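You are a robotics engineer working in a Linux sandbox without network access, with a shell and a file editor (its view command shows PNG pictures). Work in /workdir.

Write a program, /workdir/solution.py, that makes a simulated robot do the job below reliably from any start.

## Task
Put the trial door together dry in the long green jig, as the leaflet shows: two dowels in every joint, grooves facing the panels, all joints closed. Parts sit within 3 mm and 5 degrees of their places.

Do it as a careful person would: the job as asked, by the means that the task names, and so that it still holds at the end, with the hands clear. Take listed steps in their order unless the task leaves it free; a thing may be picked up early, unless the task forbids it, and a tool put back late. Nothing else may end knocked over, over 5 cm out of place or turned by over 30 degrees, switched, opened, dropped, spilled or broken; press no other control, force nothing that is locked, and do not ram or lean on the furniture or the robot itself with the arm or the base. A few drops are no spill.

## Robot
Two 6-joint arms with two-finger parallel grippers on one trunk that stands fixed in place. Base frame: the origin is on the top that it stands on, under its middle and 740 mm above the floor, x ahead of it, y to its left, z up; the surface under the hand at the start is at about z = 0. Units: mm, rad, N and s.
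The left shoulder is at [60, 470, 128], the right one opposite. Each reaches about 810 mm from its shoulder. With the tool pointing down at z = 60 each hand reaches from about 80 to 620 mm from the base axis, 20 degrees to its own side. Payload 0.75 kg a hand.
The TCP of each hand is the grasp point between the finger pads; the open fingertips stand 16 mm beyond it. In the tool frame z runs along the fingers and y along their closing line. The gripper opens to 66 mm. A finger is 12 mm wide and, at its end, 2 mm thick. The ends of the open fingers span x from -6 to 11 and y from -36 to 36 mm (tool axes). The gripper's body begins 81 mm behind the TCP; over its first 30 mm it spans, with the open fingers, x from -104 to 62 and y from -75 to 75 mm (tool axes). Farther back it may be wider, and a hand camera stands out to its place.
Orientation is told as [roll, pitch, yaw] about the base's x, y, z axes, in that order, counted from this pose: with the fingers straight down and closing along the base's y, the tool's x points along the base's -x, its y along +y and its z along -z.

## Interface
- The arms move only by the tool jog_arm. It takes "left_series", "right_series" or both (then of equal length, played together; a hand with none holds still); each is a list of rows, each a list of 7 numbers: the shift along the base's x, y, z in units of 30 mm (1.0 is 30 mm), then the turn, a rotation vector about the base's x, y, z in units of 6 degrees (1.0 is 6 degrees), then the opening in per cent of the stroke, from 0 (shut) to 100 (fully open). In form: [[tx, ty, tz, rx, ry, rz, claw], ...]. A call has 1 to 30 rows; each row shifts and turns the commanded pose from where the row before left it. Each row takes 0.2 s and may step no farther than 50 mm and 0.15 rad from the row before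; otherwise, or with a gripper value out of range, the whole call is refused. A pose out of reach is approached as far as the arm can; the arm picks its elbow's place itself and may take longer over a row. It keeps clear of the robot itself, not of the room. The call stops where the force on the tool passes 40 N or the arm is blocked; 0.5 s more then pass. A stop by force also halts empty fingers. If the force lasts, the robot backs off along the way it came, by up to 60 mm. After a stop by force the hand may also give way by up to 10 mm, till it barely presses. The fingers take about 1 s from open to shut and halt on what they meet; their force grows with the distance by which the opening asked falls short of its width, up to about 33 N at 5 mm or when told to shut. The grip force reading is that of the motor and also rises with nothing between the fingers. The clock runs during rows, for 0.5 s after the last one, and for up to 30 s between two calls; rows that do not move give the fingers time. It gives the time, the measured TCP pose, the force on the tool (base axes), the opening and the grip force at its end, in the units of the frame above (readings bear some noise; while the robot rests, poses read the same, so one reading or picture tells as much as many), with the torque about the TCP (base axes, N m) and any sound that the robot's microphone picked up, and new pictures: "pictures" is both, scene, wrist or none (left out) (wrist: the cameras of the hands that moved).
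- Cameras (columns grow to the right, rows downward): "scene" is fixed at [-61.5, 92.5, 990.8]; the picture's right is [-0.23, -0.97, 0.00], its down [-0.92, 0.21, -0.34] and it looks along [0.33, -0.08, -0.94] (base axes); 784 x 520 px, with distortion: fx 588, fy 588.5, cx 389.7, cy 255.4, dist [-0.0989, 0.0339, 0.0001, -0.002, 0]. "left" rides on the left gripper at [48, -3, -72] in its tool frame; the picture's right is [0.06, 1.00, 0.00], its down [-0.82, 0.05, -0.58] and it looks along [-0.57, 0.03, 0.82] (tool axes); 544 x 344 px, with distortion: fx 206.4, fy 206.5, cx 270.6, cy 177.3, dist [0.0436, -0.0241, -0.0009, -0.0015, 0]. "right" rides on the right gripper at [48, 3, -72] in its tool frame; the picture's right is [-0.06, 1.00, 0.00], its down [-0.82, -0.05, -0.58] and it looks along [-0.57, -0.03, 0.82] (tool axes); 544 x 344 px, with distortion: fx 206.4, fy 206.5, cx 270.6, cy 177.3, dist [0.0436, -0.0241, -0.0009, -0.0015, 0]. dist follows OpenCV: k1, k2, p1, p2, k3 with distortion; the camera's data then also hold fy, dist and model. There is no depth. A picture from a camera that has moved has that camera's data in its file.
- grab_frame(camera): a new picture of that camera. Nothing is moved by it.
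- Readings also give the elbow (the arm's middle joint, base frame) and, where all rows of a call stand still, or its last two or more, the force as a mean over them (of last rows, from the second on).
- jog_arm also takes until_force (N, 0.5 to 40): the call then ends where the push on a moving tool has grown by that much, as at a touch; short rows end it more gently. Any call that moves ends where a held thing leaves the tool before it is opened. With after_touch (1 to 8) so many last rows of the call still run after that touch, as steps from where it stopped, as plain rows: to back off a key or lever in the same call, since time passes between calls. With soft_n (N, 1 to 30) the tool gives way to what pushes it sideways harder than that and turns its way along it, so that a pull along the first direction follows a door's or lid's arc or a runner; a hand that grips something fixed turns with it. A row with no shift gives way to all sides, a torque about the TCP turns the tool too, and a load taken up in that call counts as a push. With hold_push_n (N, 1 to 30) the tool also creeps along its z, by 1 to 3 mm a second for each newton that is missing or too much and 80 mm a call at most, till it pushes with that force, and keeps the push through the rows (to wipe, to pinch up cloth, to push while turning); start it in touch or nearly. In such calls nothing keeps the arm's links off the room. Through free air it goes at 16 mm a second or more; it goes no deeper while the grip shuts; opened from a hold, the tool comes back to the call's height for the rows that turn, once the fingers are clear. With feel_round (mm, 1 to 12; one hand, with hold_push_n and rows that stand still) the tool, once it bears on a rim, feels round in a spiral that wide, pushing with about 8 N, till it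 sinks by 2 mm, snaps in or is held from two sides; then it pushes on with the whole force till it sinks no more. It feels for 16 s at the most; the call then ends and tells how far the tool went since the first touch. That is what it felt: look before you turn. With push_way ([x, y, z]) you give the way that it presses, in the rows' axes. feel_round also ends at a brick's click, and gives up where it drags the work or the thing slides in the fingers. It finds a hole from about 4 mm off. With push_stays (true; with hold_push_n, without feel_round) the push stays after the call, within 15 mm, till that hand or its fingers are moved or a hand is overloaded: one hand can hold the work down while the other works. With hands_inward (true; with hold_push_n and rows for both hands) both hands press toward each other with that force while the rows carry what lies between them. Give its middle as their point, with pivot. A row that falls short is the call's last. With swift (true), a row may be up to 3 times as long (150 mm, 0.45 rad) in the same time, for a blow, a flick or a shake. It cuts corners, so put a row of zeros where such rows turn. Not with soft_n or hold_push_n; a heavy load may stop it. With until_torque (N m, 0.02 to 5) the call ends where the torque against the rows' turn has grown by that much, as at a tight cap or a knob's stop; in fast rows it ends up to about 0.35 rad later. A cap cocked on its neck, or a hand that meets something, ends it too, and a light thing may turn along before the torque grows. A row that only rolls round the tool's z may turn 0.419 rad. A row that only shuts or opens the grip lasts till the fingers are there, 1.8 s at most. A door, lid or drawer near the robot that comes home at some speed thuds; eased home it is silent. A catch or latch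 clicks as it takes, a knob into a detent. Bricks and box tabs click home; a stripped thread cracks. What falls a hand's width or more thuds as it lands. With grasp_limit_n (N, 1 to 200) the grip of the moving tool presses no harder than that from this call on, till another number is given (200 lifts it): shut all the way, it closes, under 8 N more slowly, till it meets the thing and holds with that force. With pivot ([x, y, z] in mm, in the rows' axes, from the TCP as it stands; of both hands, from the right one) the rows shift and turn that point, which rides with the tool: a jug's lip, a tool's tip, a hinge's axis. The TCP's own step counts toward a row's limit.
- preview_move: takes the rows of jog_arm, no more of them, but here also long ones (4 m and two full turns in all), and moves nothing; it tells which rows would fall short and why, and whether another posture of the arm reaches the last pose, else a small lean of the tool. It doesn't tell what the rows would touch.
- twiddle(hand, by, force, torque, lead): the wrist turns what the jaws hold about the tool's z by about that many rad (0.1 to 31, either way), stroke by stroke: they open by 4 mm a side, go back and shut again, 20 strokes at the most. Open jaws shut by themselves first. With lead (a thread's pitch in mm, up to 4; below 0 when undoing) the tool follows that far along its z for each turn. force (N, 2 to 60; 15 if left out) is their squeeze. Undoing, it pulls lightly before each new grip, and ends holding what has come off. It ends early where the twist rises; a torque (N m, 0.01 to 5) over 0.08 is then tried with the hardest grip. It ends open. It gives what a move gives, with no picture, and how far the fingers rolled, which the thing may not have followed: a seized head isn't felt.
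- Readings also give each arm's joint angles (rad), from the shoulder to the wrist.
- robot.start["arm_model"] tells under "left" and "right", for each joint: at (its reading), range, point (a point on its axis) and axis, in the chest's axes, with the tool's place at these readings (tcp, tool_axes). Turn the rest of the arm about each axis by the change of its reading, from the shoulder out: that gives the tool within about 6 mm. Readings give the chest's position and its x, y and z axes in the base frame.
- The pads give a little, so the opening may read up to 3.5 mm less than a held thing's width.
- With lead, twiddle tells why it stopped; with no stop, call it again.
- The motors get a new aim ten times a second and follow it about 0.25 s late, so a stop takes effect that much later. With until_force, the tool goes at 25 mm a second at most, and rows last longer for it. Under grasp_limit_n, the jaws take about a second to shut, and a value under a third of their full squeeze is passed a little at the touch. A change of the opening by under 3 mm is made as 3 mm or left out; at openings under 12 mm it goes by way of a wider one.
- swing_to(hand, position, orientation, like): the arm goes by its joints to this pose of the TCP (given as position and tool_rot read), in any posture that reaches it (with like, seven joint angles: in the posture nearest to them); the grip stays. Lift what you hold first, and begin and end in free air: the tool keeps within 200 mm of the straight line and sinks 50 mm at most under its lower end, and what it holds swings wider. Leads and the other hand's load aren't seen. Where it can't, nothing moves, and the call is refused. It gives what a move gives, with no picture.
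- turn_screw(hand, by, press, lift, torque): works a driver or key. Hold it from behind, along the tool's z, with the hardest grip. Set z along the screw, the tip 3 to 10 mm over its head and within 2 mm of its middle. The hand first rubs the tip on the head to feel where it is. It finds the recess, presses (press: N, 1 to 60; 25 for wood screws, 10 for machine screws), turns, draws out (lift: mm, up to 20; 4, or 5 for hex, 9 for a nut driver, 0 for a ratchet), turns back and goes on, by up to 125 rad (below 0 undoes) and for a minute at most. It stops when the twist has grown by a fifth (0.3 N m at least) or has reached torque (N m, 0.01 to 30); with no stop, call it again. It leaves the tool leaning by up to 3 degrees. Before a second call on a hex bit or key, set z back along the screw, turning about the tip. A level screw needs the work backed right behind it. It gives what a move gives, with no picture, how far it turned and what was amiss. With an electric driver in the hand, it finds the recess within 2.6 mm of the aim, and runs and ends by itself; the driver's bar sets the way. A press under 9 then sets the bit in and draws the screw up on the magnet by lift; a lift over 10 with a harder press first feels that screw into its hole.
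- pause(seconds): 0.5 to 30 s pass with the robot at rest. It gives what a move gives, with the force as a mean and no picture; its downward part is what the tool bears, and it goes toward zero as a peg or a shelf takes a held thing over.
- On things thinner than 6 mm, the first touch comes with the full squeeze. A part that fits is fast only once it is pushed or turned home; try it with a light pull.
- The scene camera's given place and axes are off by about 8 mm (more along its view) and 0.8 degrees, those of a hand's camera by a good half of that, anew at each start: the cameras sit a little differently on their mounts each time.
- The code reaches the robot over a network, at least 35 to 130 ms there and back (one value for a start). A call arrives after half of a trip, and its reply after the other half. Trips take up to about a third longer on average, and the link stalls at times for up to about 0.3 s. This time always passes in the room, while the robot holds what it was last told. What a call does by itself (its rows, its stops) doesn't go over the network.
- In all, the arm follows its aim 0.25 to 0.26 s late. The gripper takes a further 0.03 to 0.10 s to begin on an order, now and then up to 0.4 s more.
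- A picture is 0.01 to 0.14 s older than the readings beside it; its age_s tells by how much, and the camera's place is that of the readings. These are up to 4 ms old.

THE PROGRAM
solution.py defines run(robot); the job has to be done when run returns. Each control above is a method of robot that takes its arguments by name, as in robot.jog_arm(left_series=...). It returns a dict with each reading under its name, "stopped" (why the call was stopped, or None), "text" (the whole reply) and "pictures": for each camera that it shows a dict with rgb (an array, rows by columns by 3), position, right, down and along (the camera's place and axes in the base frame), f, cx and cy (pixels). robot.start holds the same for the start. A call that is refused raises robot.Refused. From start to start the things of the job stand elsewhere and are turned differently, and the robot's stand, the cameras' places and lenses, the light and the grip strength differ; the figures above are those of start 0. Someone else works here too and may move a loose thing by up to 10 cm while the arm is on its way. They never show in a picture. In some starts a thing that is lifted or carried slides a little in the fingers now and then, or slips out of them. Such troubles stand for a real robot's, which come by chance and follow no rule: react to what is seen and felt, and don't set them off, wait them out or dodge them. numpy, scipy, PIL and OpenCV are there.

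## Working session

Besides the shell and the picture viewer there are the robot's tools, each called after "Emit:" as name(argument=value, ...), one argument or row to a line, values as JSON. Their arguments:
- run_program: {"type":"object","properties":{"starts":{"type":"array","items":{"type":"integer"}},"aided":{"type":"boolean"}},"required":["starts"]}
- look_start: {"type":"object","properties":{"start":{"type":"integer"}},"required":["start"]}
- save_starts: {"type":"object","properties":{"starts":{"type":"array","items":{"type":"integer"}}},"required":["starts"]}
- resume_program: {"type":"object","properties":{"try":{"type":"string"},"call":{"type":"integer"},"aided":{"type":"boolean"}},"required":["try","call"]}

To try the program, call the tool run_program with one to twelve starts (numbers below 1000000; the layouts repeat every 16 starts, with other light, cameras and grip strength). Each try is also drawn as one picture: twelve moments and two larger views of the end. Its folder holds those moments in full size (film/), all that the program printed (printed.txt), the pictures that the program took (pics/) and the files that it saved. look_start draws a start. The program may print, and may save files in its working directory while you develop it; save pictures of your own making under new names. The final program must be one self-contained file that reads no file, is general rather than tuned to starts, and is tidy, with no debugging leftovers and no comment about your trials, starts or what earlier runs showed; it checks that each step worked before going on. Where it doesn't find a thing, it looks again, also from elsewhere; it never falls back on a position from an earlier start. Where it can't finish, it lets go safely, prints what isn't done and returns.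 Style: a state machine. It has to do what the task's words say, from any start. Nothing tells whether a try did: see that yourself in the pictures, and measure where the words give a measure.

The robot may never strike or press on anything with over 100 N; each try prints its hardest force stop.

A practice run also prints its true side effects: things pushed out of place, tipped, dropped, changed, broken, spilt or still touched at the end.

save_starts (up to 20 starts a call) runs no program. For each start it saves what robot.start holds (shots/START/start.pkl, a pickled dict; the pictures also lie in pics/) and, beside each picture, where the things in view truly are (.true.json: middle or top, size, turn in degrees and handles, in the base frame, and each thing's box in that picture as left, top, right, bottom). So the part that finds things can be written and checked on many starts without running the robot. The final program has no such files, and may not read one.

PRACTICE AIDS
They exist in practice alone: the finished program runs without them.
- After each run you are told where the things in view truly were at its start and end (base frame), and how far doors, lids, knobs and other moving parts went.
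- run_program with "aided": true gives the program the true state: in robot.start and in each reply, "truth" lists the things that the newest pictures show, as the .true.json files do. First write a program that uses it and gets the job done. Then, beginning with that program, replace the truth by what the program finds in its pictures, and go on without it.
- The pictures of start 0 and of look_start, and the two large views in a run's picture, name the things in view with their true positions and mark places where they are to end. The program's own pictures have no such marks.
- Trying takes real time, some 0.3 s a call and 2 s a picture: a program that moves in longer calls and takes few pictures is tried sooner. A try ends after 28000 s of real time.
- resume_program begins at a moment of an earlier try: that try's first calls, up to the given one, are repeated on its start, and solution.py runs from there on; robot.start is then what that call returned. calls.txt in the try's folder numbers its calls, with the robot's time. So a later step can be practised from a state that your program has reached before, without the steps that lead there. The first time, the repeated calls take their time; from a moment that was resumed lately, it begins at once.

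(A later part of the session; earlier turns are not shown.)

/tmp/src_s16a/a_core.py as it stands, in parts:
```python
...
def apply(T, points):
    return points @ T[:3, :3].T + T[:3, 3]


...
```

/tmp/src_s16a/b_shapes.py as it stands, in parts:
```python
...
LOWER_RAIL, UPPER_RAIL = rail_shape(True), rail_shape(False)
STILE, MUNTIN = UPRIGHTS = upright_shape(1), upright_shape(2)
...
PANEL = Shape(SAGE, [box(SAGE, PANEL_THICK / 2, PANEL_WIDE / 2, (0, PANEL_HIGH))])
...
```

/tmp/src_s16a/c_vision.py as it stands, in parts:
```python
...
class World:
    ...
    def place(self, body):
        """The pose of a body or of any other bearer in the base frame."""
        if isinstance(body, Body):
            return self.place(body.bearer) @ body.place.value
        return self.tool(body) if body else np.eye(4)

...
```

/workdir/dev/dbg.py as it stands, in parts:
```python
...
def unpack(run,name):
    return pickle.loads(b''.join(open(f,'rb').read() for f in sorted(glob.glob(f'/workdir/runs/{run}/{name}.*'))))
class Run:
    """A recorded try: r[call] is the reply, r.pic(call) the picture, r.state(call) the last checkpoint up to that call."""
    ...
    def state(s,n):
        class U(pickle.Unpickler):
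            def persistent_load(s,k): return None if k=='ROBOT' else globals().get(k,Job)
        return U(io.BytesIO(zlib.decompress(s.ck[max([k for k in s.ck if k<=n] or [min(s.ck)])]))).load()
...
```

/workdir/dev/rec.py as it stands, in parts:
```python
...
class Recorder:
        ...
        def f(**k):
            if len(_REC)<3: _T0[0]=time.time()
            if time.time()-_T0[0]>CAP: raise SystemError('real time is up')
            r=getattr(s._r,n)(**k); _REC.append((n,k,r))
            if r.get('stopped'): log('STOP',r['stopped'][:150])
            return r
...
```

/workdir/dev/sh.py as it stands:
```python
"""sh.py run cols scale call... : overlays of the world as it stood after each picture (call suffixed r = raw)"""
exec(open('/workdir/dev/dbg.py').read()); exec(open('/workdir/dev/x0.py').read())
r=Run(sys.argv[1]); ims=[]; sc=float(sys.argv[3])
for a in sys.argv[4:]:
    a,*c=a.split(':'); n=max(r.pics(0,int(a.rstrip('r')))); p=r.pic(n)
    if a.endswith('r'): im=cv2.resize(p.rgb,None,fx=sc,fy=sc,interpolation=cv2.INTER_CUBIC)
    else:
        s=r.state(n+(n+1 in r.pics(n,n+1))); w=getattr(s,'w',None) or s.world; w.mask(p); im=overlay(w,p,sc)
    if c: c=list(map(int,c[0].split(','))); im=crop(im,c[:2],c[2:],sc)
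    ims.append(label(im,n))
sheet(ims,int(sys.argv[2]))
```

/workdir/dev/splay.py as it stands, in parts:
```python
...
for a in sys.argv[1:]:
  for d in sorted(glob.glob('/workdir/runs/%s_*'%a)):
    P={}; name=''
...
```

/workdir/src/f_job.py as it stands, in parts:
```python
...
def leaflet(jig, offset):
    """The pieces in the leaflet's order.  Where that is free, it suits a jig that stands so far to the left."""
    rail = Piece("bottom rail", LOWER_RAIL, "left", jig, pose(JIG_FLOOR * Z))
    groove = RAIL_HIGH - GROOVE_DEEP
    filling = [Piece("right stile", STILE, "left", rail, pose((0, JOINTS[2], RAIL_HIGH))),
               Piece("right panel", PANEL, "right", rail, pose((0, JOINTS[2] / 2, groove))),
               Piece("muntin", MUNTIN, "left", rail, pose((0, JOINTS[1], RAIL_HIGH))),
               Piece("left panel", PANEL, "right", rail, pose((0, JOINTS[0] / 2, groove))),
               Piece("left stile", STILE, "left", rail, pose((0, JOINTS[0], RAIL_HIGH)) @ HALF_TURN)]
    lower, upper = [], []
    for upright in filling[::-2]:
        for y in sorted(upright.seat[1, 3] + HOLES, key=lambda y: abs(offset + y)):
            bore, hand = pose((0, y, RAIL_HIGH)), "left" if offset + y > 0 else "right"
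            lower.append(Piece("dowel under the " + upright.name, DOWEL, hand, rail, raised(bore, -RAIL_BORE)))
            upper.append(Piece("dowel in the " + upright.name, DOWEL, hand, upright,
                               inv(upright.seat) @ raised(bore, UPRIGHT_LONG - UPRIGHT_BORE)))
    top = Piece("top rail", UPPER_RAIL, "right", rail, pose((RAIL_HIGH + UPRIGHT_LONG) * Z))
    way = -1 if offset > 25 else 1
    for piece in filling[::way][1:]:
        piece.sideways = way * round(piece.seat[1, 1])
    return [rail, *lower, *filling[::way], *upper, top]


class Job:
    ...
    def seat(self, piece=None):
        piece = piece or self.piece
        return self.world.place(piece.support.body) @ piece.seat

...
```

```bash
cd /workdir && cat src/d_find.py; sed -n 130,382p src/c_vision.py
```

```text
# ---------------------------------------------------------------------------- finding things

CELL = 3.0
BENCH_GRID = np.stack(np.meshgrid(np.arange(30, 660, CELL), np.arange(-500, 500, CELL), 0, indexing="ij"), -1)[:, :, 0]
UNSURE = (4, 4, 3, 0.01, 0.015, 0.04)


def paint_map(world, picture, paint):
    """How much each pixel has the colour of a paint, judged against the colour of the bench."""
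    spots = picture.pixels(apply(inv(world.camera(picture)[0]), BENCH_GRID[:150:5, ::5]))
    shown = picture.shows(spots)
    if shown.sum() < 20:
        return None
    colour = (picture.tones[1] - np.median(sample(picture.tones[1], spots)[shown], 0))[..., 1:]
    wanted = (tone(COLOURS[paint]) - tone(COLOURS[BENCH]))[1:]
    strength = np.clip(colour @ wanted / (wanted @ wanted) * 2.5 - 0.4, 0, 1)
    return np.float32(strength * np.clip((unit(colour) @ unit(wanted) - 0.86) / 0.08, 0, 1))


def footprints(world, pictures, shape, heights, count):
    """The likeliest places on the bench for a block of a shape's paint and footprint that fills these heights."""
    size, (total, views) = shape.footprint, np.zeros((2,) + BENCH_GRID.shape[:2], np.float32)
    for picture in pictures:
        view, painted = inv(world.camera(picture)[0]), paint_map(world, picture, shape.paint)
        if painted is None:
            continue
        known = picture.cover(0 * painted, [apply(view @ world.place(b), b.shape.corners) for b in world.bodies])
        for height in heights:
            spots = picture.pixels(apply(view, BENCH_GRID + height * Z))
            shown = picture.shows(spots) * (1 - sample(known, spots))
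            total += shown * np.log(0.1 + sample(painted, spots))
            views += shown
    filled = np.exp((total + 0.3 * np.log(0.3)) / (views + 0.3))
    reach = int((norm(size) / 2 + 18) / CELL)
    around = np.moveaxis(np.mgrid[-reach:reach + 1, -reach:reach + 1], 0, -1) * CELL
    best, angles = np.zeros((2,) + filled.shape)
    for angle in np.arange(0, np.pi, 2 * CELL / max(size)):
        outside = (np.abs(around @ rot(Z * angle)[:2, :2]) - np.divide(size, 2)).max(-1)
        inner, ring = np.clip(0.5 - outside / CELL, 0, 1), (outside > 3) & (outside < 15)
        score = cv2.filter2D(filled, -1, np.float32(inner / inner.sum() - 1.2 * ring / ring.sum()))
        angles[score > best] = angle
        best = np.maximum(best, score)
    places = []
    while len(places) < count and best.max() > 0.02:
        cell = np.unravel_index(best.argmax(), best.shape)
        places.append(pose(BENCH_GRID[cell], rot(Z * angles[cell])))
        best[(np.abs(apply(inv(places[-1]), BENCH_GRID)[..., :2]) < np.divide(size, 2) + 15).all(-1)] = 0
    return places


def find_standing(world, pictures, shapes, count=1, spread=UNSURE):
    """Adds up to so many things of like shapes to the world, those that the pictures bear out best."""
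    _, long, high = shapes[0].size
    foot, veiled, leeway = (0, 0, 30) if shapes[0] in (JIG, RACK) else (HOLDER_FLOOR, min(HOLDER_TOP, 0.53 * high), 9)

    def fit(shape, place, doubt):
        body = world.add(shape, place, doubt)
        body.veiled = veiled
        sizes = [len(world.outline(picture, body)[0]) * world.random.uniform(0.3, 1) for picture in pictures]
        agreement(world, [pictures[k] for k in np.argsort(sizes)[::-1]], body)
        return body

    heights = np.linspace(max(veiled, 0.4 * high), foot + high - 3, 3)
    guesses = footprints(world, pictures, shapes[0], heights, count + 5)
    before, fits, found = world.state(), [], []
    for guess, shape, twist in product(guesses, shapes, (0, 8, -8)):
        body = fit(shape, guess @ pose(foot * Z, rot(Z * twist / long)), spread)
        place = world.place(body)
        if abs(place[2, 3] - foot) < leeway and place[2, 2] > np.cos(4 * DEG):
            fits.append((agreement(world, pictures, body, need=np.inf), shape, place))
        world.restore(before)
    for score, shape, place in sorted(fits, key=lambda fit: -fit[0]):
        vacant = all(b.shape.distance(apply(inv(world.place(b)) @ place, high / 2 * Z)) > 8 for b in world.bodies)
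        if vacant and score > 0.45: log('   fit', shape.size, fmt(place), int(score * 100))
        if vacant and score > (0.62 if long == RAIL_LONG else 0.5) and len(found) < count:
            found.append(fit(shape, place, np.multiply(spread, 0.25)))
    return found


def agreement(world, pictures, body, need=0.5, floor=20):
    """The share of a body's outline that the pictures show, marked down if little of it is in view."""
    shares, counts = np.array([world.observe(picture, body, need) for picture in pictures]).T
    return shares @ counts / (counts.sum() + floor)


def calibrate(world, pictures, bodies):
    """Fits fixed things to the pictures of one camera, in several orders because a first fit may mislead."""
    def fit(first):
        for picture, body in product(pictures[first:] + pictures[:first], bodies):
            world.observe(picture, body)
        return np.mean([agreement(world, pictures, body, need=np.inf) for body in bodies])

    return world.best_of(fit, range(5))


def track(world, pictures, body, spread, about=(0, 0, 0), steady=False):
    """Fits a body that has likely moved by a spread about a point of it; unless it is steady, maybe much farther."""
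    def fit(scale):
        world.loosen(body, np.multiply(spread, abs(scale)), about)
        share = agreement(world, pictures[::np.sign(scale)], body, floor=1)
        return share - caution * np.log(abs(scale)), share

    caution = 0.15 if body.shape is DOWEL else 0.03  # any two edges side by side look like a dowel
    return wider(body, caution, world.best_of(fit, (1,) if steady else (1, 5, -5, 25, -25)))[1]


def shade(world, pictures, body, points, beside):
    """How bright points of a body are against those to either side of them, in the view where they are darkest."""
    ratios = [1.0]
    for picture, slip in product(pictures, (-0.3, 0, 0.3)):
        camera = world.camera(picture)[0]
        seen = apply(world.view(picture, body)[0], np.array(points) + np.outer(slip + np.array([0, 1, -1]), beside)[:, None])
        spots = picture.pixels(seen)
        clear = world.cast(camera[:3, 3], seen[0] @ camera[:3, :3].T)[0] > 1 - 8 / seen[0, :, 2]
        clear &= picture.shows(spots).all(0) & (norm(spots[1] - spots[2], axis=1) > 4)
        if clear.sum() >= 2:
            light = sample(picture.sharp, spots)[:, clear].mean((1, 2)) + 5
            ratios.append(light[0] / light[1:].min())
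    return min(ratios)

        self.bodies.append(Body(shape, self.unknown(place, spread), bearer))
        return self.bodies[-1]

    def state(self):
        return {u: u.value for u in self.unknowns}, self.cov.copy(), dict(self.q), list(self.bodies)

    def restore(self, state):
        values, cov, q, bodies = state
        self.unknowns, self.cov, self.q, self.bodies = list(values), cov.copy(), dict(q), list(bodies)
        for unknown, value in values.items():
            unknown.value = value

    def best_of(self, fit, options):
        """Tries a fit with each option, keeps the outcome of the one that scores best and tells that score."""
        before, outcomes = self.state(), []
        for option in options:
            outcomes.append((fit(option), self.state()))
            self.restore(before)
        score, state = max(outcomes, key=lambda outcome: outcome[0])
        self.restore(state)
        return score

    def fade(self, unknown, keep, added):
        self.cov[unknown.rows] *= np.reshape(keep, (-1, 1))
        self.cov[:, unknown.rows] *= keep
        self.cov[unknown.rows, unknown.rows] += added

    def moved(self, hand, q):
        """Takes a new posture of an arm; its small errors change with the way it has gone."""
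        if np.array_equal(q, self.q[hand]):
            return
        _, drift, jitter = self.errors[hand]
        change = np.abs(q - self.q[hand])
        for error, spread, keep in ((drift, self.DRIFT, np.exp(-norm(change) / 0.5 - change / 0.05)),
                                    (jitter, self.JITTER, np.exp(-change / 0.001))):
            error.value = error.value * keep
            self.fade(error, keep, np.diag(spread**2 * (1 - keep**2)))
        self.q[hand] = q

    def loosen(self, body, spread, about=(0, 0, 0), keep=1.0):
        """Allows that a body has shifted and turned, in its own axes, about a point of it."""
        A = adjoint(pose(about))
        self.fade(body.place, keep, A @ np.diag(np.square(spread)) @ A.T)

    def put(self, body, bearer, place, spread, about=(0, 0, 0)):
        """Hands a body over to a new bearer, in whose axes the place is given."""
        body.bearer, body.place.value, body.veiled = bearer, place, 0.0
        self.loosen(body, spread, about, keep=0.0)

    def turn_about(self, body):
        """Gives a body the axes of its twin that is turned half round."""
        body.place.value = body.place.value @ HALF_TURN
        self.fade(body.place, np.array([-1.0, -1, 1, -1, -1, 1]), 0.0)

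    def joint_error(self, hand):
        return sum(error.value for error in self.errors[hand])

    def tool(self, hand):
        return forward(hand, self.q[hand] + self.joint_error(hand))[0]

    def place(self, body):
        """The pose of a body or of any other bearer in the base frame."""
        if isinstance(body, Body):
            return self.place(body.bearer) @ body.place.value
        return self.tool(body) if body else np.eye(4)

    def chain(self, bearer, unknown):
        """A pose in the base frame, and its twist for a change of each number of the state."""
        T, A = np.eye(4), np.zeros((6, len(self.cov)))
        if isinstance(bearer, Body):
            T, A = self.chain(bearer.bearer, bearer.place)
        elif bearer:
            T, axes = forward(bearer, self.q[bearer] + self.joint_error(bearer))
            for error in self.errors[bearer]:
                A[:, error.rows] = axes
        T = T @ unknown.value
        A[:, unknown.rows] = adjoint(T)
        return T, A

    def camera(self, picture):
        for hand in SIDE:
            self.moved(hand, picture.q[hand])
        return self.chain(picture.hand, self.mount.get(picture.hand, self.scene))

    def mask(self, picture):
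        """Marks the pixels that the robot does not cover."""
        robot, view = np.zeros(picture.rgb.shape[:2], np.uint8), inv(self.camera(picture)[0])
        for hand, opening in picture.opening.items():
            if hand != picture.hand:
                balls = arm_balls(hand, self.q[hand] + self.joint_error(hand), opening)[:, None]
                picture.cover(robot, apply(view, balls[..., :3]) + balls[..., 3:] * ALL_ROUND)
                continue
            for sign in (1, -1):
                line = picture.pixels(apply(inv(self.mount[hand].value), finger_outline(sign, opening)))
                base, low = line[0] - (0, 6), line[-1] + 3 * (line[-1] - line[-2])
                outline = [base + (sign * 600, 0), base, *line, low, low + (sign * 600, 0)]
                cv2.fillPoly(robot, [np.int32(np.round(outline))], 1)
        robot[[0, -1]] = robot[:, [0, -1]] = 1
        picture.free = cv2.dilate(robot, cv2.getStructuringElement(cv2.MORPH_ELLIPSE, (7, 7))) == 0
        return picture

    def view(self, picture, body):
        """A body's pose in the camera's axes, and its twist in its own axes for each number of the state."""
        (camera, by_camera), (place, by_place) = self.camera(picture), self.chain(body.bearer, body.place)
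        return inv(camera) @ place, adjoint(inv(place)) @ (by_place - by_camera)

    def cast(self, eye, rays):
        """Depth, paint and unsigned normal of what the rays hit."""
        depth = np.where(rays[:, 2] < -1e-3, (eye[2] + 5) / np.maximum(-rays[:, 2], 1e-3), 1e6)
        x, y, _ = (eye + rays * depth[:, None]).T
        paint = np.where((x > 0) & (x < 490) & (np.abs(y) < 480), BENCH, BACKDROP)
        normal = np.tile(Z, (len(rays), 1))
        for body in self.bodies:
            T = self.place(body)
            far, colour, face = body.shape.cast(apply(inv(T), eye), rays @ T[:3, :3])
            hit = far < depth
            depth[hit], paint[hit] = far[hit], colour[hit]
            normal[hit] = 0.3 if body.shape is DOWEL else np.abs(T[:3, face[hit]].T)
        return depth, paint, normal

    def outline(self, picture, body):
        """The points on a body's edges that should show well, with their normals and steps in tone.

        The step is zero where it cannot be foreseen: at a dowel, before the backdrop, between two upright faces.
        """
        camera, view = self.camera(picture)[0], self.view(picture, body)[0]
        points, ways = body.shape.edges(inv(view)[:3, 3])
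        seen = apply(view, points)
        spots = picture.pixels(seen)
        along = picture.pixels(apply(view, points + 0.2 * ways)) - spots
        normals = unit(along)[:, ::-1] * (1, -1)
        rows = np.flatnonzero((seen[:, 2] > 20) & (norm(seen[:, :2], axis=1) < 1.5 * seen[:, 2])
                              & picture.shows(spots))
        rows = rows[self.cast(camera[:3, 3], seen[rows] @ camera[:3, :3].T)[0] > 1 - 0.3 / seen[rows, 2]]
        cells = np.c_[np.round(spots[rows] / (1.5 if body.shape is DOWEL else 2.5)), np.round(ways[rows])]
        rows = rows[np.unique(cells, axis=0, return_index=True)[1]]
        if not len(rows):
            return points[rows], normals[rows], np.zeros((0, 3))
        beside = spots[rows] + normals[rows] * np.array([-2.2, -0.3, 0.3, 2.2])[:, None, None]
        _, paint, facing = self.cast(camera[:3, 3], picture.rays(beside) @ camera[:3, :3].T)
        looks = np.c_[tone(COLOURS[paint] * (0.55 + 0.45 * facing[:, 2:])), 0.15 * facing[:, :2]]
        paint, changes = paint.reshape(4, -1), np.diff(looks.reshape(4, -1, 5), axis=0)
        before, size, after = norm(changes, axis=2)
        good = (size > 0.12) & (np.maximum(before, after) < 0.6 * size) & (paint != VAGUE).all(0)
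        good &= apply(camera, seen[rows])[:, 2] > body.veiled + 3
        steps = changes[1, :, :3]
        foreseen = (norm(steps, axis=1) > 0.12) & ~np.isin(paint[1:3], (BACKDROP, BEECH)).any(0)
        foreseen &= (paint[1:3] != SAGE).all(0) | (paint[1:3] == BENCH).any(0)
        return points[rows[good]], normals[rows[good]], (unit(steps) * foreseen[:, None])[good]

    @staticmethod
    def flow(picture, view, points):
        """Where a body's points appear, and how that changes with a twist of the body."""
        spots = picture.pixels(apply(view, points))
        moved = np.stack([points + 0.01 * e for e in np.eye(3)] + [points + np.cross(1e-4 * e, points)
                                                                   for e in np.eye(3)])
        change = (picture.pixels(apply(view, moved)) - spots) / np.repeat([0.01, 1e-4], 3)[:, None, None]
        return spots, np.moveaxis(change, 0, -1)

    def search(self, picture, spots, flow, normals, steps, cov):
        """The twist, among those that the filter allows, that lays the outline best on the picture."""
        rows = self.random.permutation(len(spots))[:400]
        spots, flow, normals, steps = spots[rows], flow[rows], normals[rows], steps[rows]
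        root = np.linalg.cholesky(cov + 1e-14 * np.eye(6))
        flow = np.float32(flow @ root).reshape(-1, 6).T
        guesses = self.random.normal(size=(2500, 6)) * self.random.uniform(0.2, 1.5, (2500, 1))
        for blur in (2, 2, 2, 1, 1, 1):
            moved = np.float32(spots) + (np.float32(guesses) @ flow).reshape(len(guesses), -1, 2)
            score = picture.contrast(moved, np.float32(normals), steps, blur) - 0.004 * (guesses**2).sum(1)
            best = guesses[np.argsort(-score)[:20]]
            scatter = self.random.normal(size=(300, 20)) @ (best - best.mean(0)) / 8
            guesses = np.vstack([best, best[self.random.integers(0, 6, 300)] + scatter])
        return root @ best[0]

    def refine(self, picture, view, outline, cov, shift, reach):
        """Improves a twist by the edges within reach.  Also tells what they teach, and the share of them that fit."""
        points, normals, steps = outline
        spots, flow = self.flow(picture, view @ pose(shift[:3], rot(shift[3:])), points)
        offset, found = picture.find_edges(spots, normals, steps, reach)
        J = np.einsum("ni,nik->nk", normals, flow)
        target = offset + J @ shift
        for _ in range(6):
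            weight = found / (1 + ((target - J @ shift) / (0.3 * reach)) ** 2) / 0.8**2
            information = J.T @ (J * weight[:, None])
            shift = np.linalg.solve(information + inv(cov), J.T @ (weight * target))
        return shift, information, np.mean(found & (np.abs(target - J @ shift) < 0.8))

    def narrow(self, gain, cov, information):
        self.cov -= gain @ np.linalg.solve(np.eye(6) + information @ cov, information) @ gain.T
        self.cov = (self.cov + self.cov.T) / 2

    def observe(self, picture, body, need=0.5):
        """Fits a body to a picture.  Tells the share of its outline that was found, and the outline's size.

        The filter takes the fit only if that share is as large as needed.
        """
        view, A = self.view(picture, body)
        start = [Unknown(u.value, u.rows.start) for u in self.unknowns]
        gain, shift = self.cov @ A.T, np.zeros(6)
        cov = A @ gain
        points, normals, steps = self.outline(picture, body)
        if len(points) < 8:
            return 0.0, 0
        slack = adjoint(pose(points.mean(0))) * np.repeat([0.1, 0.001], 3)
        cov += slack @ slack.T
        spots, flow = self.flow(picture, view, points)
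        doubt = np.sqrt(np.percentile(np.einsum("nik,kl,nil->n", flow, cov, flow), 80))

        def settle(twist):
            change = gain @ np.linalg.solve(cov, twist)
            for unknown, was in zip(self.unknowns, start):
                unknown.value = was.corrected(change)

        if doubt > 1.3:
            shift = self.search(picture, spots, flow, normals, steps, cov)
        for reach in (3, 2, 1.5):
            if doubt > 1.3 and reach != 2:
                settle(shift)
                points, normals, steps = self.outline(picture, body)
                if len(points) < 8:
                    settle(0 * shift)
                    return 0.0, 0
            shift, information, share = self.refine(picture, view, (points, normals, steps), cov, shift, reach)
        settle(shift * (share >= need))
        if share >= need:
            self.narrow(gain, cov, information)
        return share, len(points)

    def see_fingers(self, picture):
        """Finds how a camera sits on its hand from the outline of the open fingers."""
        mount, points, ways = self.mount[picture.hand], [], []
        for sign in (1, -1):
            back, ridge, front, rear, low = finger_outline(sign, picture.opening[picture.hand])
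            for a, b in (((back + ridge) / 2, ridge), (front, rear), (rear, (rear + low) / 2)):
                points += [a + k * (b - a) for k in np.linspace(0.15, 0.85, 12)]
                ways += [sign * unit(b - a)] * 12
        points, view, A = np.array(points), inv(mount.value), -adjoint(mount.value)
        gain = self.cov[:, mount.rows] @ A.T
        cov = A @ gain[mount.rows] + np.diag(np.repeat([0.1, 0.002], 3) ** 2)
        spots, flow = self.flow(picture, view, points)
        normals = unit(picture.pixels(apply(view, points + ways)) - spots)[:, ::-1] * (-1, 1)
        steps = np.tile(np.float32([1, 0, 0]), (len(points), 1))
        picture.free = np.ones(picture.rgb.shape[:2], bool)
        shift = self.search(picture, spots, flow, normals, steps, cov)
        for reach in (3, 2, 1.5):
            shift, information, share = self.refine(picture, view, (points, normals, steps), cov, shift, reach)
        if share >= 0.6:
            change = gain @ np.linalg.solve(cov, shift)
            for unknown in self.unknowns:
                unknown.value = unknown.corrected(change)
            self.narrow(gain, cov, information)
```

```bash
cd /workdir && cat > dev/leans.py <<'EOF'
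"""leans.py run from to: x lean of each seated tall piece after each look"""
exec(open('/workdir/dev/dbg.py').read())
log=save=peek=lambda *a:0
r=Run(sys.argv[1])
for n in sorted(r.ck):
    if int(sys.argv[2])<=n<=int(sys.argv[3]):
        j=r.state(n); w=j.world
        print(n,j.state,j.piece.name,' | '.join('%s %+.1f (%.2f)'%(p.name,apply(w.place(p.body)-j.seat(p),180*Z)[0],p.body.share) for p in j.done+[j.piece] if p.body and p.shape in (STILE,MUNTIN,PANEL)))
EOF
python3 dev/leans.py 053_start67 474 625; python3 dev/sh.py 053_start67 3 1.2 484 489 492 502 549 600
```

```text
474 carry muntin right stile +0.0 (0.82) | right panel +0.0 (0.93)
481 slide muntin right stile +0.0 (0.82) | right panel +0.0 (0.93)
485 slide muntin right stile +0.0 (0.82) | right panel +0.0 (0.93)
490 zip muntin right stile +0.0 (0.82) | right panel +34.4 (0.91)
493 poise muntin right stile +0.0 (0.82) | right panel +35.7 (0.91)
503 poise muntin right stile +0.0 (0.82) | right panel +37.6 (0.89)
513 poise muntin right stile +0.0 (0.82) | right panel +38.9 (0.94)
523 poise muntin right stile +0.0 (0.82) | right panel +38.7 (0.92)
533 poise muntin right stile +0.0 (0.82) | right panel +40.1 (0.91)
543 lower muntin right stile +0.0 (0.82) | right panel +40.8 (0.92)
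546 lift muntin right stile +0.0 (0.82) | right panel +40.8 (0.92)
550 poise muntin right stile +0.0 (0.82) | right panel +37.5 (0.93)
560 poise muntin right stile +0.0 (0.82) | right panel +41.9 (0.93)
570 poise muntin right stile +0.0 (0.82) | right panel +42.3 (0.96)
580 poise muntin right stile +0.0 (0.82) | right panel +42.5 (0.93)
590 poise muntin right stile +0.0 (0.82) | right panel +43.0 (0.97)
600 lower muntin right stile +0.0 (0.82) | right panel +43.4 (0.96)
603 lift muntin right stile +0.0 (0.82) | right panel +43.4 (0.96)
607 poise muntin right stile +0.0 (0.82) | right panel +40.0 (0.93)
617 poise muntin right stile +0.0 (0.82) | right panel +47.3 (0.95)
```

View /workdir/pics/a.png

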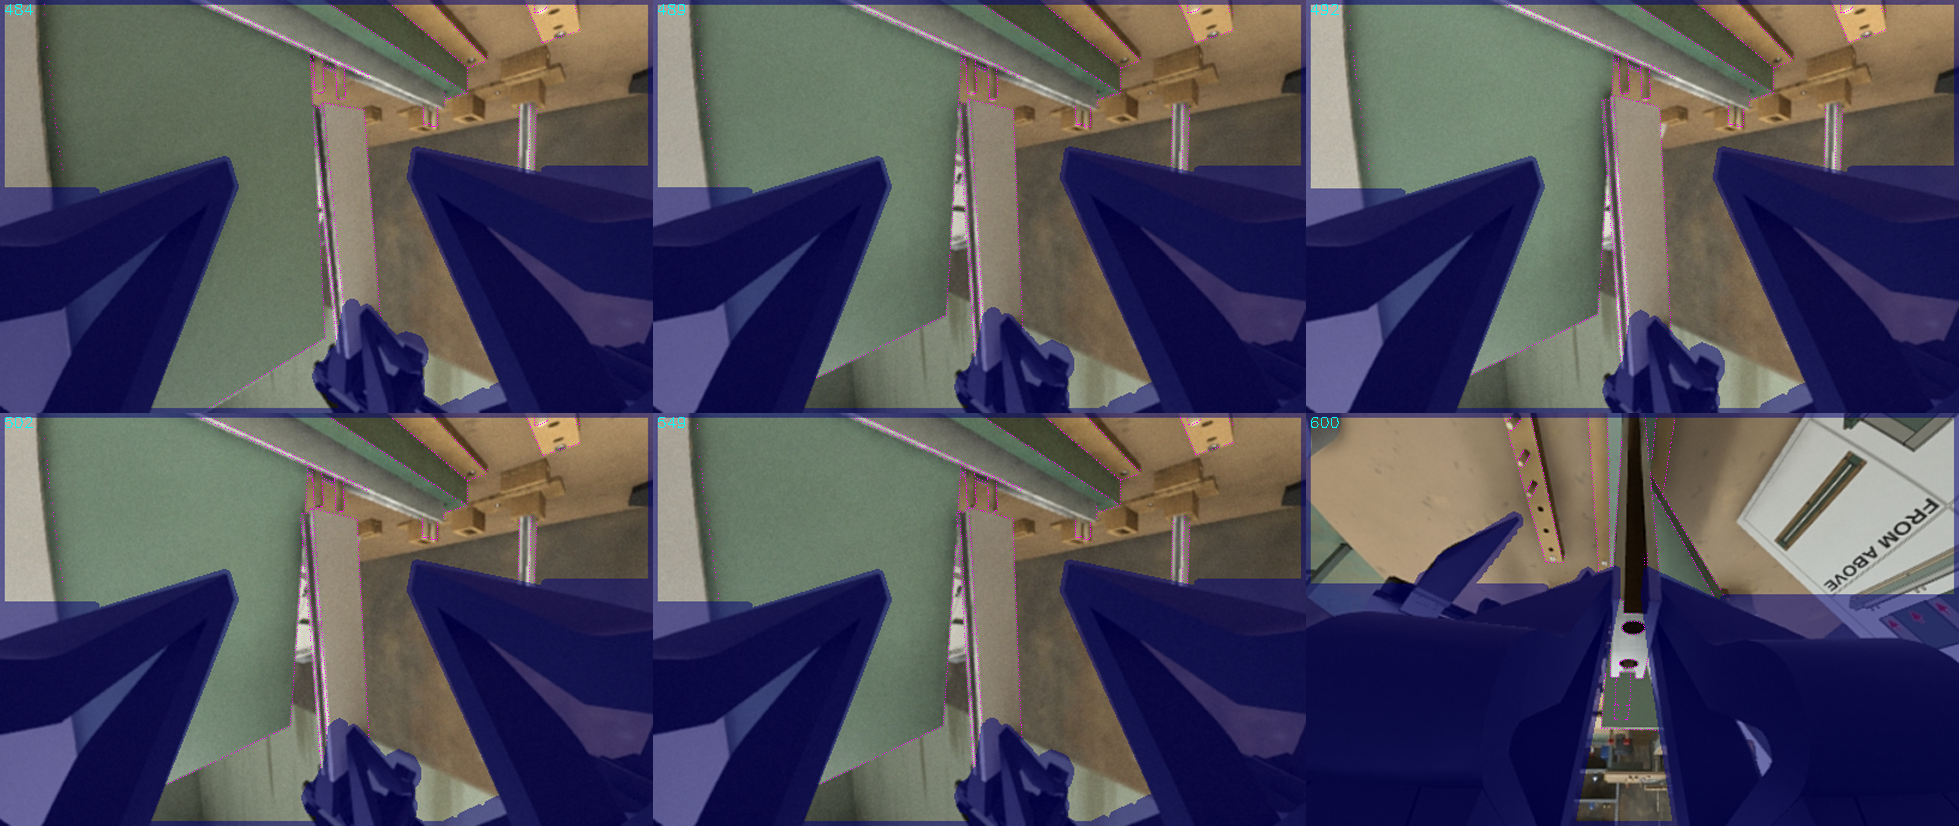

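```bash
cd /workdir && cat > dev/leans2.py <<'EOF'
"""leans2.py prefix: looks at which some seated tall piece seems to lean by over 6 mm"""
exec(open('/workdir/dev/dbg.py').read())
log=save=peek=lambda *a:0
for d in sorted(glob.glob('/workdir/runs/%s_*'%sys.argv[1])):
    r=Run.__new__(Run); r.base,r.ck=unpack(d.split('/')[-1],'ck'); out=[]
    for n in sorted(r.ck):
        j=r.state(n); w=j.world
        v=[(apply(w.place(p.body)-j.seat(p),p.shape.size[2]*Z)[0],p) for p in j.done+[j.piece] if p and p.body and p.shape in (STILE,MUNTIN,PANEL,UPPER_RAIL)]
        if v:
            x,p=max(v,key=lambda a:abs(a[0]))
            if abs(x)>6: out.append('%d %s/%s %s%s %+.0f(%.1f)'%(n,j.state,j.piece.name.replace('dowel in the ','d:'),p.name[0],p.name.split()[-1][0],x,p.body.share))
    print(d[-11:],len(r.ck),len(out),'; '.join(out[:14]))
EOF
timeout 550 python3 dev/leans2.py 053
```

```text
053_start61 238 4 437 zip/right panel rs -7(0.7); 440 zip/right panel rs -10(0.7); 441 poise/right panel rs -10(0.7); 458 poise/right panel rs +9(0.7)
053_start62 247 5 1040 poise/top rail rs +8(0.7); 1044 lower/top rail rs +8(0.7); 1046 thread/top rail rs +8(0.7); 1053 release/top rail rs +9(0.8); 1055 check/top rail rs +9(0.8)
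053_start63 244 6 387 zip/right panel rs -6(0.7); 390 zip/right panel rs -10(0.7); 391 poise/right panel rs -10(0.7); 419 poise/right panel rs -7(0.9); 422 lower/right panel rs -7(0.9); 425 lift/right panel rs -7(0.9)
053_start64 257 4 471 zip/right panel rs -7(0.5); 474 zip/right panel rs -14(0.5); 475 poise/right panel rs -14(0.5); 1029 poise/top rail rp -7(0.7)
053_start65 307 0 
053_start66 262 76 566 slide/left panel mm -8(0.6); 576 slide/left panel mm -8(0.3); 586 back_off/left panel mm -14(0.8); 587 carry/left panel mm -14(0.8); 591 slide/left panel mm -14(0.3); 607 slide/left panel mm -28(0.5); 625 slide/left panel mm -28(0.4); 643 slide/left panel mm -28(0.3); 661 slide/left panel mm -28(0.3); 679 zip/left panel mm -28(0.3); 685 zip/left panel mm -28(0.2); 687 poise/left panel mm -28(0.2); 697 poise/left panel mm -28(0.3); 707 poise/left panel mm -28(0.3)
053_start67 277 170 449 zip/right panel rs -9(0.6); 450 poise/right panel rs -9(0.6); 490 zip/muntin rp +36(0.9); 493 poise/muntin rp +38(0.9); 503 poise/muntin rp +40(0.9); 513 poise/muntin rp +41(0.9); 523 poise/muntin rp +41(0.9); 533 poise/muntin rp +42(0.9); 543 lower/muntin rp +43(0.9); 546 lift/muntin rp +43(0.9); 550 poise/muntin rp +39(0.9); 560 poise/muntin rp +44(0.9); 570 poise/muntin rp +44(1.0); 580 poise/muntin rp +45(0.9)
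053_start68 248 1 660 poise/left panel mm -6(0.8)
053_start69 228 0 
053_start70 234 0 
053_start71 239 0 
053_start74 229 4 407 zip/right panel rs -10(0.7); 408 poise/right panel rs -10(0.7); 975 release/top rail rp -7(0.7); 977 check/top rail rp -7(0.7)
```

```bash
cd /workdir && for s in 61 62 63 64 65 68 69 70 71 74; do for p in 'right panel' 'left panel' muntin; do awk -v s=$s -v p="$p" '$0~"CHECKPOINT slide "p" t"&&!a{a=substr($1,2)+0} $0~"CHECKPOINT poise "p" t"&&!b{b=substr($1,2)+0} $0~"CHECKPOINT lower "p" t"{k++; if(!c)c=substr($1,2)+0} $0~"CHECKPOINT release "p" t"{d=substr($1,2)+0} END{printf "%s %s slide@%d %d poise %d rest %d (lower x%d) | ",s,p,a,b-a,c-b,d-c,k}' runs/053_start$s/log.txt; done; echo; done; dev/lr 053_start61 440 480 120 | grep -v 'look\|CHECK\|##\|wider' | head -50
```

```text
61 right panel slide@426 15 poise 10 rest 29 (lower x2) | 61 left panel slide@566 15 poise 15 rest 8 (lower x1) | 61 muntin slide@500 9 poise 14 rest 9 (lower x1) | 
62 right panel slide@585 12 poise 3 rest 8 (lower x1) | 62 left panel slide@444 24 poise 7 rest 8 (lower x1) | 62 muntin slide@504 11 poise 29 rest 8 (lower x1) | 
63 right panel slide@379 12 poise 13 rest 73 (lower x3) | 63 left panel slide@572 15 poise 3 rest 7 (lower x1) | 63 muntin slide@498 8 poise 20 rest 9 (lower x1) | 
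64 right panel slide@463 12 poise 29 rest 7 (lower x1) | 64 left panel slide@610 20 poise 30 rest 8 (lower x1) | 64 muntin slide@536 20 poise 12 rest 9 (lower x1) | 
65 right panel slide@475 12 poise 3 rest 6 (lower x1) | 65 left panel slide@344 15 poise 27 rest 8 (lower x1) | 65 muntin slide@415 11 poise 10 rest 8 (lower x1) | 
68 right panel slide@425 15 poise 21 rest 19 (lower x2) | 68 left panel slide@599 18 poise 33 rest 38 (lower x3) | 68 muntin slide@501 8 poise 44 rest 9 (lower x1) | 
69 right panel slide@504 11 poise 50 rest 7 (lower x1) | 69 left panel slide@379 14 poise 18 rest 9 (lower x1) | 69 muntin slide@442 8 poise 13 rest 7 (lower x1) | 
70 right panel slide@555 19 poise 4 rest 6 (lower x1) | 70 left panel slide@361 22 poise 50 rest 34 (lower x2) | 70 muntin slide@488 8 poise 15 rest 8 (lower x1) | 
71 right panel slide@569 13 poise 3 rest 8 (lower x1) | 71 left panel slide@364 19 poise 50 rest 8 (lower x1) | 71 muntin slide@462 11 poise 50 rest 9 (lower x1) | 
74 right panel slide@397 11 poise 2 rest 7 (lower x1) | 74 left panel slide@519 18 poise 13 rest 8 (lower x1) | 74 muntin slide@439 8 poise 26 rest 9 (lower x1) | 
[440] slid [-2.63 0.56 38.32 -0.34 0.03 0.23] aside 0.6 1.4
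[442] nudge [ 0.47 3.77 2.04 0. -0.24 -0.06]
[443] nudge [ 0.13 4. 0.96 0. -0.16 -0.06]
[444] nudge [-0.59 3.31 1.04 0. -0.07 -0.03]
[445] nudge [-1.13 2.74 1.08 -0. 0.03 -0.02]
[446] nudge [-0.45 3.16 0.19 0. -0.08 -0.03]
[447] nudge [-0.51 3.27 0.19 0. -0.08 -0.05]
[448] nudge [-0.51 3.27 0.19 0. -0.08 -0.05]
[449] nudge [-0.51 3.27 0.19 0. -0.08 -0.05]
[451] align [-0.94 -0.11 0.57 -0.6 -0. -0.03]
[452] lower [ 0.49 1.89 7.05 -1. -0.47 0.08] [1.24 0.88 7.26]
[453] lower () [ 0.75 3.93 5.09 -0.9 -0.48 0.05] [0.19 0.07 7.95]
[454] lower (1.2, 1.2, 0.0) [ 0.79 6.87 4.09 -0.76 -0.44 -0.15] [-1.26 -3.11 4.71]
[454] TROUBLE lower the part does not enter
[459] nudge [-0.19 0. -2.39 -0.85 0.29 -0.24]
[460] nudge [-0.15 0. -2.33 -0.78 0.39 -0.3 ]
[461] nudge [ 0.03 0. -2.34 -0.79 0.39 -0.31]
[462] nudge [ 0.03 0. -2.34 -0.79 0.39 -0.31]
[463] nudge [ 0.03 0. -2.34 -0.79 0.39 -0.31]
[464] nudge [ 0.03 0. -2.34 -0.79 0.39 -0.31]
[465] nudge [ 0.03 0. -2.26 -0.78 0.38 -0.31]
[466] nudge [ 0.03 0. -2.26 -0.78 0.38 -0.31]
[468] align [-0.13 0. -2.15 -0.96 0.45 -0.24]
[469] nudge [-0.15 -0.02 -1.67 -0.48 0.12 -0.27]
[470] nudge [-0.24 0. -1.74 -0.48 0.08 0.11]
[471] nudge [-0.24 0. -1.74 -0.48 0.08 0.11]
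[473] align [-0.46 0. -1.2 -0.61 0.09 0.12]
[474] lower [-0.86 -1.15 4.67 -1.43 0.04 0.14] [-1.87 -1.54 2.51]
[475] lower () [-1.25 -0.8 3.2 -1.48 0.25 0.13] [-3.38 -3.71 5.82]
[476] pushed [-0.66 0.59 -0.1 0.01 0.21 0.08] [-0.06 1.57 -0.1 ] [ 4.83 5.58 12.43]
[477] pushed [-0.93 1.1 -0.18 0.33 0.09 0.02] [-0.68 1.18 -0.19] [-3.85 -1.44 2.65]
[480] seen [-1.36 -1.62 0.26 -0.3 0.11 -0.11]
```

```bash
cd /workdir && f(){ dev/lr $1 $2 $3 100 | grep -v 'look\|CHECK\|##\|wider' | awk 'NR<=4||/align|lower|slid|TROUBLE|seen/'; }; echo 69; f 053_start69 515 572; echo 70; f 053_start70 383 466; echo 71; f 053_start71 383 440;  echo 71m; f 053_start71 473 530; echo 68m; f 053_start68 509 560; echo 63; f 053_start63 391 477
```

```text
69
[516] nudge [ 0.22 0.01 2.57 -0. -0.09 0.04]
[517] nudge [ 0.22 0.01 2.57 -0. -0.09 0.04]
[518] nudge [ 0.22 0.01 2.57 -0. -0.09 0.04]
[519] nudge [ 0.22 0.01 2.57 -0. -0.09 0.04]
[525] align [ 0.15 0.01 2.64 -0. -0.04 0.03]
[535] align [ 0.13 0.01 2.59 -0. -0.03 0.04]
[545] align [ 0.14 0.01 2.61 -0. -0.01 0.03]
[555] align [ 0.56 0.01 2.54 -0. -0.06 0.11]
[565] align [ 0.62 0. 2.49 -0. -0.04 0.1 ]
[566] lower [ 0.88 0.53 5.54 0.04 -0.1 0.12] [-1.99 -2.88 2.09]
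[567] lower () [ 0.03 -0.26 2.49 -0.17 0.1 0.11] [0.16 0.2 5.72]
[572] seen [ 0.09 1.18 0.19 -0.09 -0.05 0.1 ]
70
[384] nudge [ 1.67 -0. 4.18 -0. 0.08 0.03]
[385] nudge [ 1.6 -0. 4.2 -0. 0.08 0.03]
[386] nudge [ 1.59 -0. 4.18 -0. 0.08 0.04]
[387] nudge [ 1.59 -0. 4.18 -0. 0.08 0.04]
[393] align [ 1.39 -0. 3.72 -0. 0.16 0.03]
[403] align [ 1.17 -0. 3.75 -0. 0.21 0.03]
[413] align [ 1.12 -0. 3.72 -0. 0.24 0.03]
[423] align [ 1.07 -0. 3.74 -0. 0.25 0.04]
[433] align [ 1.05 -0. 3.74 -0. 0.26 0.04]
[434] lower [ 1.96 1.41 13.17 1.12 0.13 0.01] [-0.9 -3.01 6.59]
[435] lower () [ 2.21 1.22 10.73 1.13 0.3 -0.09] [1.3 0.89 7.33]
[436] lower (1.2, 1.2, 0.0) [ 3.15 0.25 5.61 0.86 0.48 -0.14] [-1.61 -3.5 3.39]
[436] TROUBLE lower the part does not enter
[450] align [ 0.1 0. -2.06 -0. 0.4 0.01]
[459] align [ 0.31 0.01 -2.01 -0. 0.35 0.02]
[460] lower [1.57 0.73 6.55 0.65 0.35 0.04] [ -6.63 -11.81 -0.42]
[461] lower () [ 1.17 0.59 3.05 0.44 0.68 -0.13] [-5.01 -9.95 3.82]
71
[384] nudge [ 1.21 -0.01 5.83 -0. 0.14 -0.27]
[385] nudge [ 1.28 -0.01 5.85 -0. 0.22 -0.3 ]
[386] nudge [ 1.84 -0.01 5.77 -0. 0.02 -0.18]
[387] nudge [ 1.31 -0.01 5.82 -0.01 0.27 -0.42]
[393] align [ 0.11 -0.02 6.14 -0. 0.23 -0.13]
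[403] align [ 0.55 -0.01 5.91 -0. 0.38 -0.32]
[413] align [ 0.5 -0.01 5.91 -0. 0.43 -0.31]
[423] align [ 0.47 -0.01 5.93 -0. 0.45 -0.29]
[433] align [ 0.46 -0.01 5.93 -0. 0.46 -0.26]
[434] lower [ 2.08 1.52 10.64 0.85 0.71 -0.65] [-4.56 -9.93 2.83]
[435] lower () [ 1.52 0.86 8.36 0.67 0.99 -0.73] [ 0.27 -0.38 6.63]
[436] lower (1.2, 1.2, 0.0) [ 1.8 -0.05 3.04 0.36 1.43 -0.87] [2.68 1.96 7.62]
71m
[473] slid [-0.1 2.77 27.71 0.85 -0.08 -0.12] aside -2.8 -0.5
[474] nudge [ 0.76 0.58 1.21 -0.11 0.35 0.13]
[475] nudge [ 0.08 0.72 1.06 -0.03 0.45 0.03]
[476] nudge [ 0.95 -0.25 1.02 -0.03 0.45 -0.09]
[483] align [ 0.38 2.03 0.75 0.57 0.56 -0.13]
[493] align [0.36 2.28 0.77 0.71 0.44 0.08]
[503] align [ 0.66 1.34 0.65 0.71 0.37 -0.13]
[513] align [0.43 1.4 0.91 0.74 0.36 0.12]
[523] align [0.1 1.35 0.89 0.72 0.47 0.19]
[524] lower [ 0.4 1.11 20.17 2.21 0.46 0.18] [-2.17 3.42 2.91]
[525] lower () [ 0.54 0.95 19.73 2.23 0.47 0.18] [ 0.4 -0.41 6.83]
[526] lower (1.2, 1.2, 0.0) [ 1.15 0.35 17.78 2.3 0.58 0.08] [ 1.51 -0.91 7.49]
68m
[509] slid [ 1.43 0.8 28.33 -2.21 -0.19 0.17] aside 0.8 6.6
[510] nudge [ 0.92 0.86 2.05 -0.31 0.13 -0.68]
[511] nudge [-0. 0.73 1.31 -0.26 0.3 -0.74]
[512] nudge [ 0.1 0.66 1.35 -0.27 0.43 -0.51]
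[516] align [ 0.44 0.78 1.6 -0.24 0.36 -0.51]
[525] align [ 0.58 0.84 1.66 -0.21 0.33 -0.51]
[535] align [ 0.66 0.99 1.57 -0.14 0.31 -0.52]
[545] align [ 0.76 1.04 1.6 -0.13 0.3 -0.52]
[553] align [ 0.7 0.71 1.12 -0.1 0.41 -0.38]
[554] lower [ 0.96 0.58 20.65 -1.61 0.39 -0.34] [-2.72 4.85 0.71]
[555] lower () [ 0.53 1.13 18.55 -1.36 0.57 -0.29] [-5.47 8.38 1.61]
[556] lower (1.2, 1.2, 0.0) [ 0.87 1.33 18.01 -1.3 0.58 -0.25] [0.48 0.06 5.7 ]
63
[392] nudge [-2.39 3.28 0. -0. 0.04 0.18]
[393] nudge [-3.52 1.79 0. -0. 0.25 0.2 ]
[394] nudge [-2.37 1.84 0.26 -0. 0.16 0.18]
[395] nudge [-2.37 1.84 0.26 -0. 0.16 0.18]
[401] align [-1.54 -0.02 0.35 -0.7 0.35 0.05]
[404] align [-0.78 -0.01 0.13 -0.66 0.07 -0.04]
[405] lower [-2.14 1.89 5.15 -1.36 0.01 0.17] [-2.25 -3.19 3.15]
[406] lower () [-2.52 4.27 3.96 -1.37 0.06 0.07] [-3.58 -5. 4.71]
[407] lower (1.2, 1.2, 0.0) [-1.45 5.17 3.46 -1.37 0.03 -0.01] [-2.36 -5.48 4.96]
[407] TROUBLE lower the part does not enter
[416] align [-0.8 -0.56 -3. -2.17 0.3 -0.1 ]
[419] align [-1.24 -0.93 -0.34 -0.44 0.05 0.03]
[422] align [-0.68 -0.93 -0.38 -0.52 -0.01 0.03]
[423] lower [-2.09 -1.08 5.02 -1.26 0.07 0.13] [-1.72 -1.61 2.73]
[424] lower () [-2.27 -0.28 4.14 -1.26 0.07 0.22] [-1.06 -1.15 6.33]
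[425] lower (1.2, 1.2, 0.0) [-2.21 2.97 3.43 -0.92 0.12 0.25] [1.55 2.29 8.65]
[425] TROUBLE lower the part does not enter
[439] align [-0.7 -0.46 -2.54 -0.37 0.63 -0.04]
[449] align [-0.65 -0.41 -2.41 -0.35 0.65 -0.02]
[459] align [-0.64 -0.35 -2.44 -0.32 0.64 -0. ]
[469] align [-0.64 -0.07 -2.36 -0.31 0.63 0.02]
[470] lower [-1.08 -0.79 3.86 -1.07 0.46 0.08] [-3.07 -2.39 1.81]
[471] lower () [-1.44 -0.1 3.41 -1. 0.55 0.09] [0.26 1.18 8.32]
[472] lower (1.2, 1.2, 0.0) [-0.86 2.92 2.38 -0.71 0.44 0.15] [-0.25 -1.11 7.45]
[477] seen [-0.25 -1.75 1.55 -0.11 0.04 0.1 ]
```

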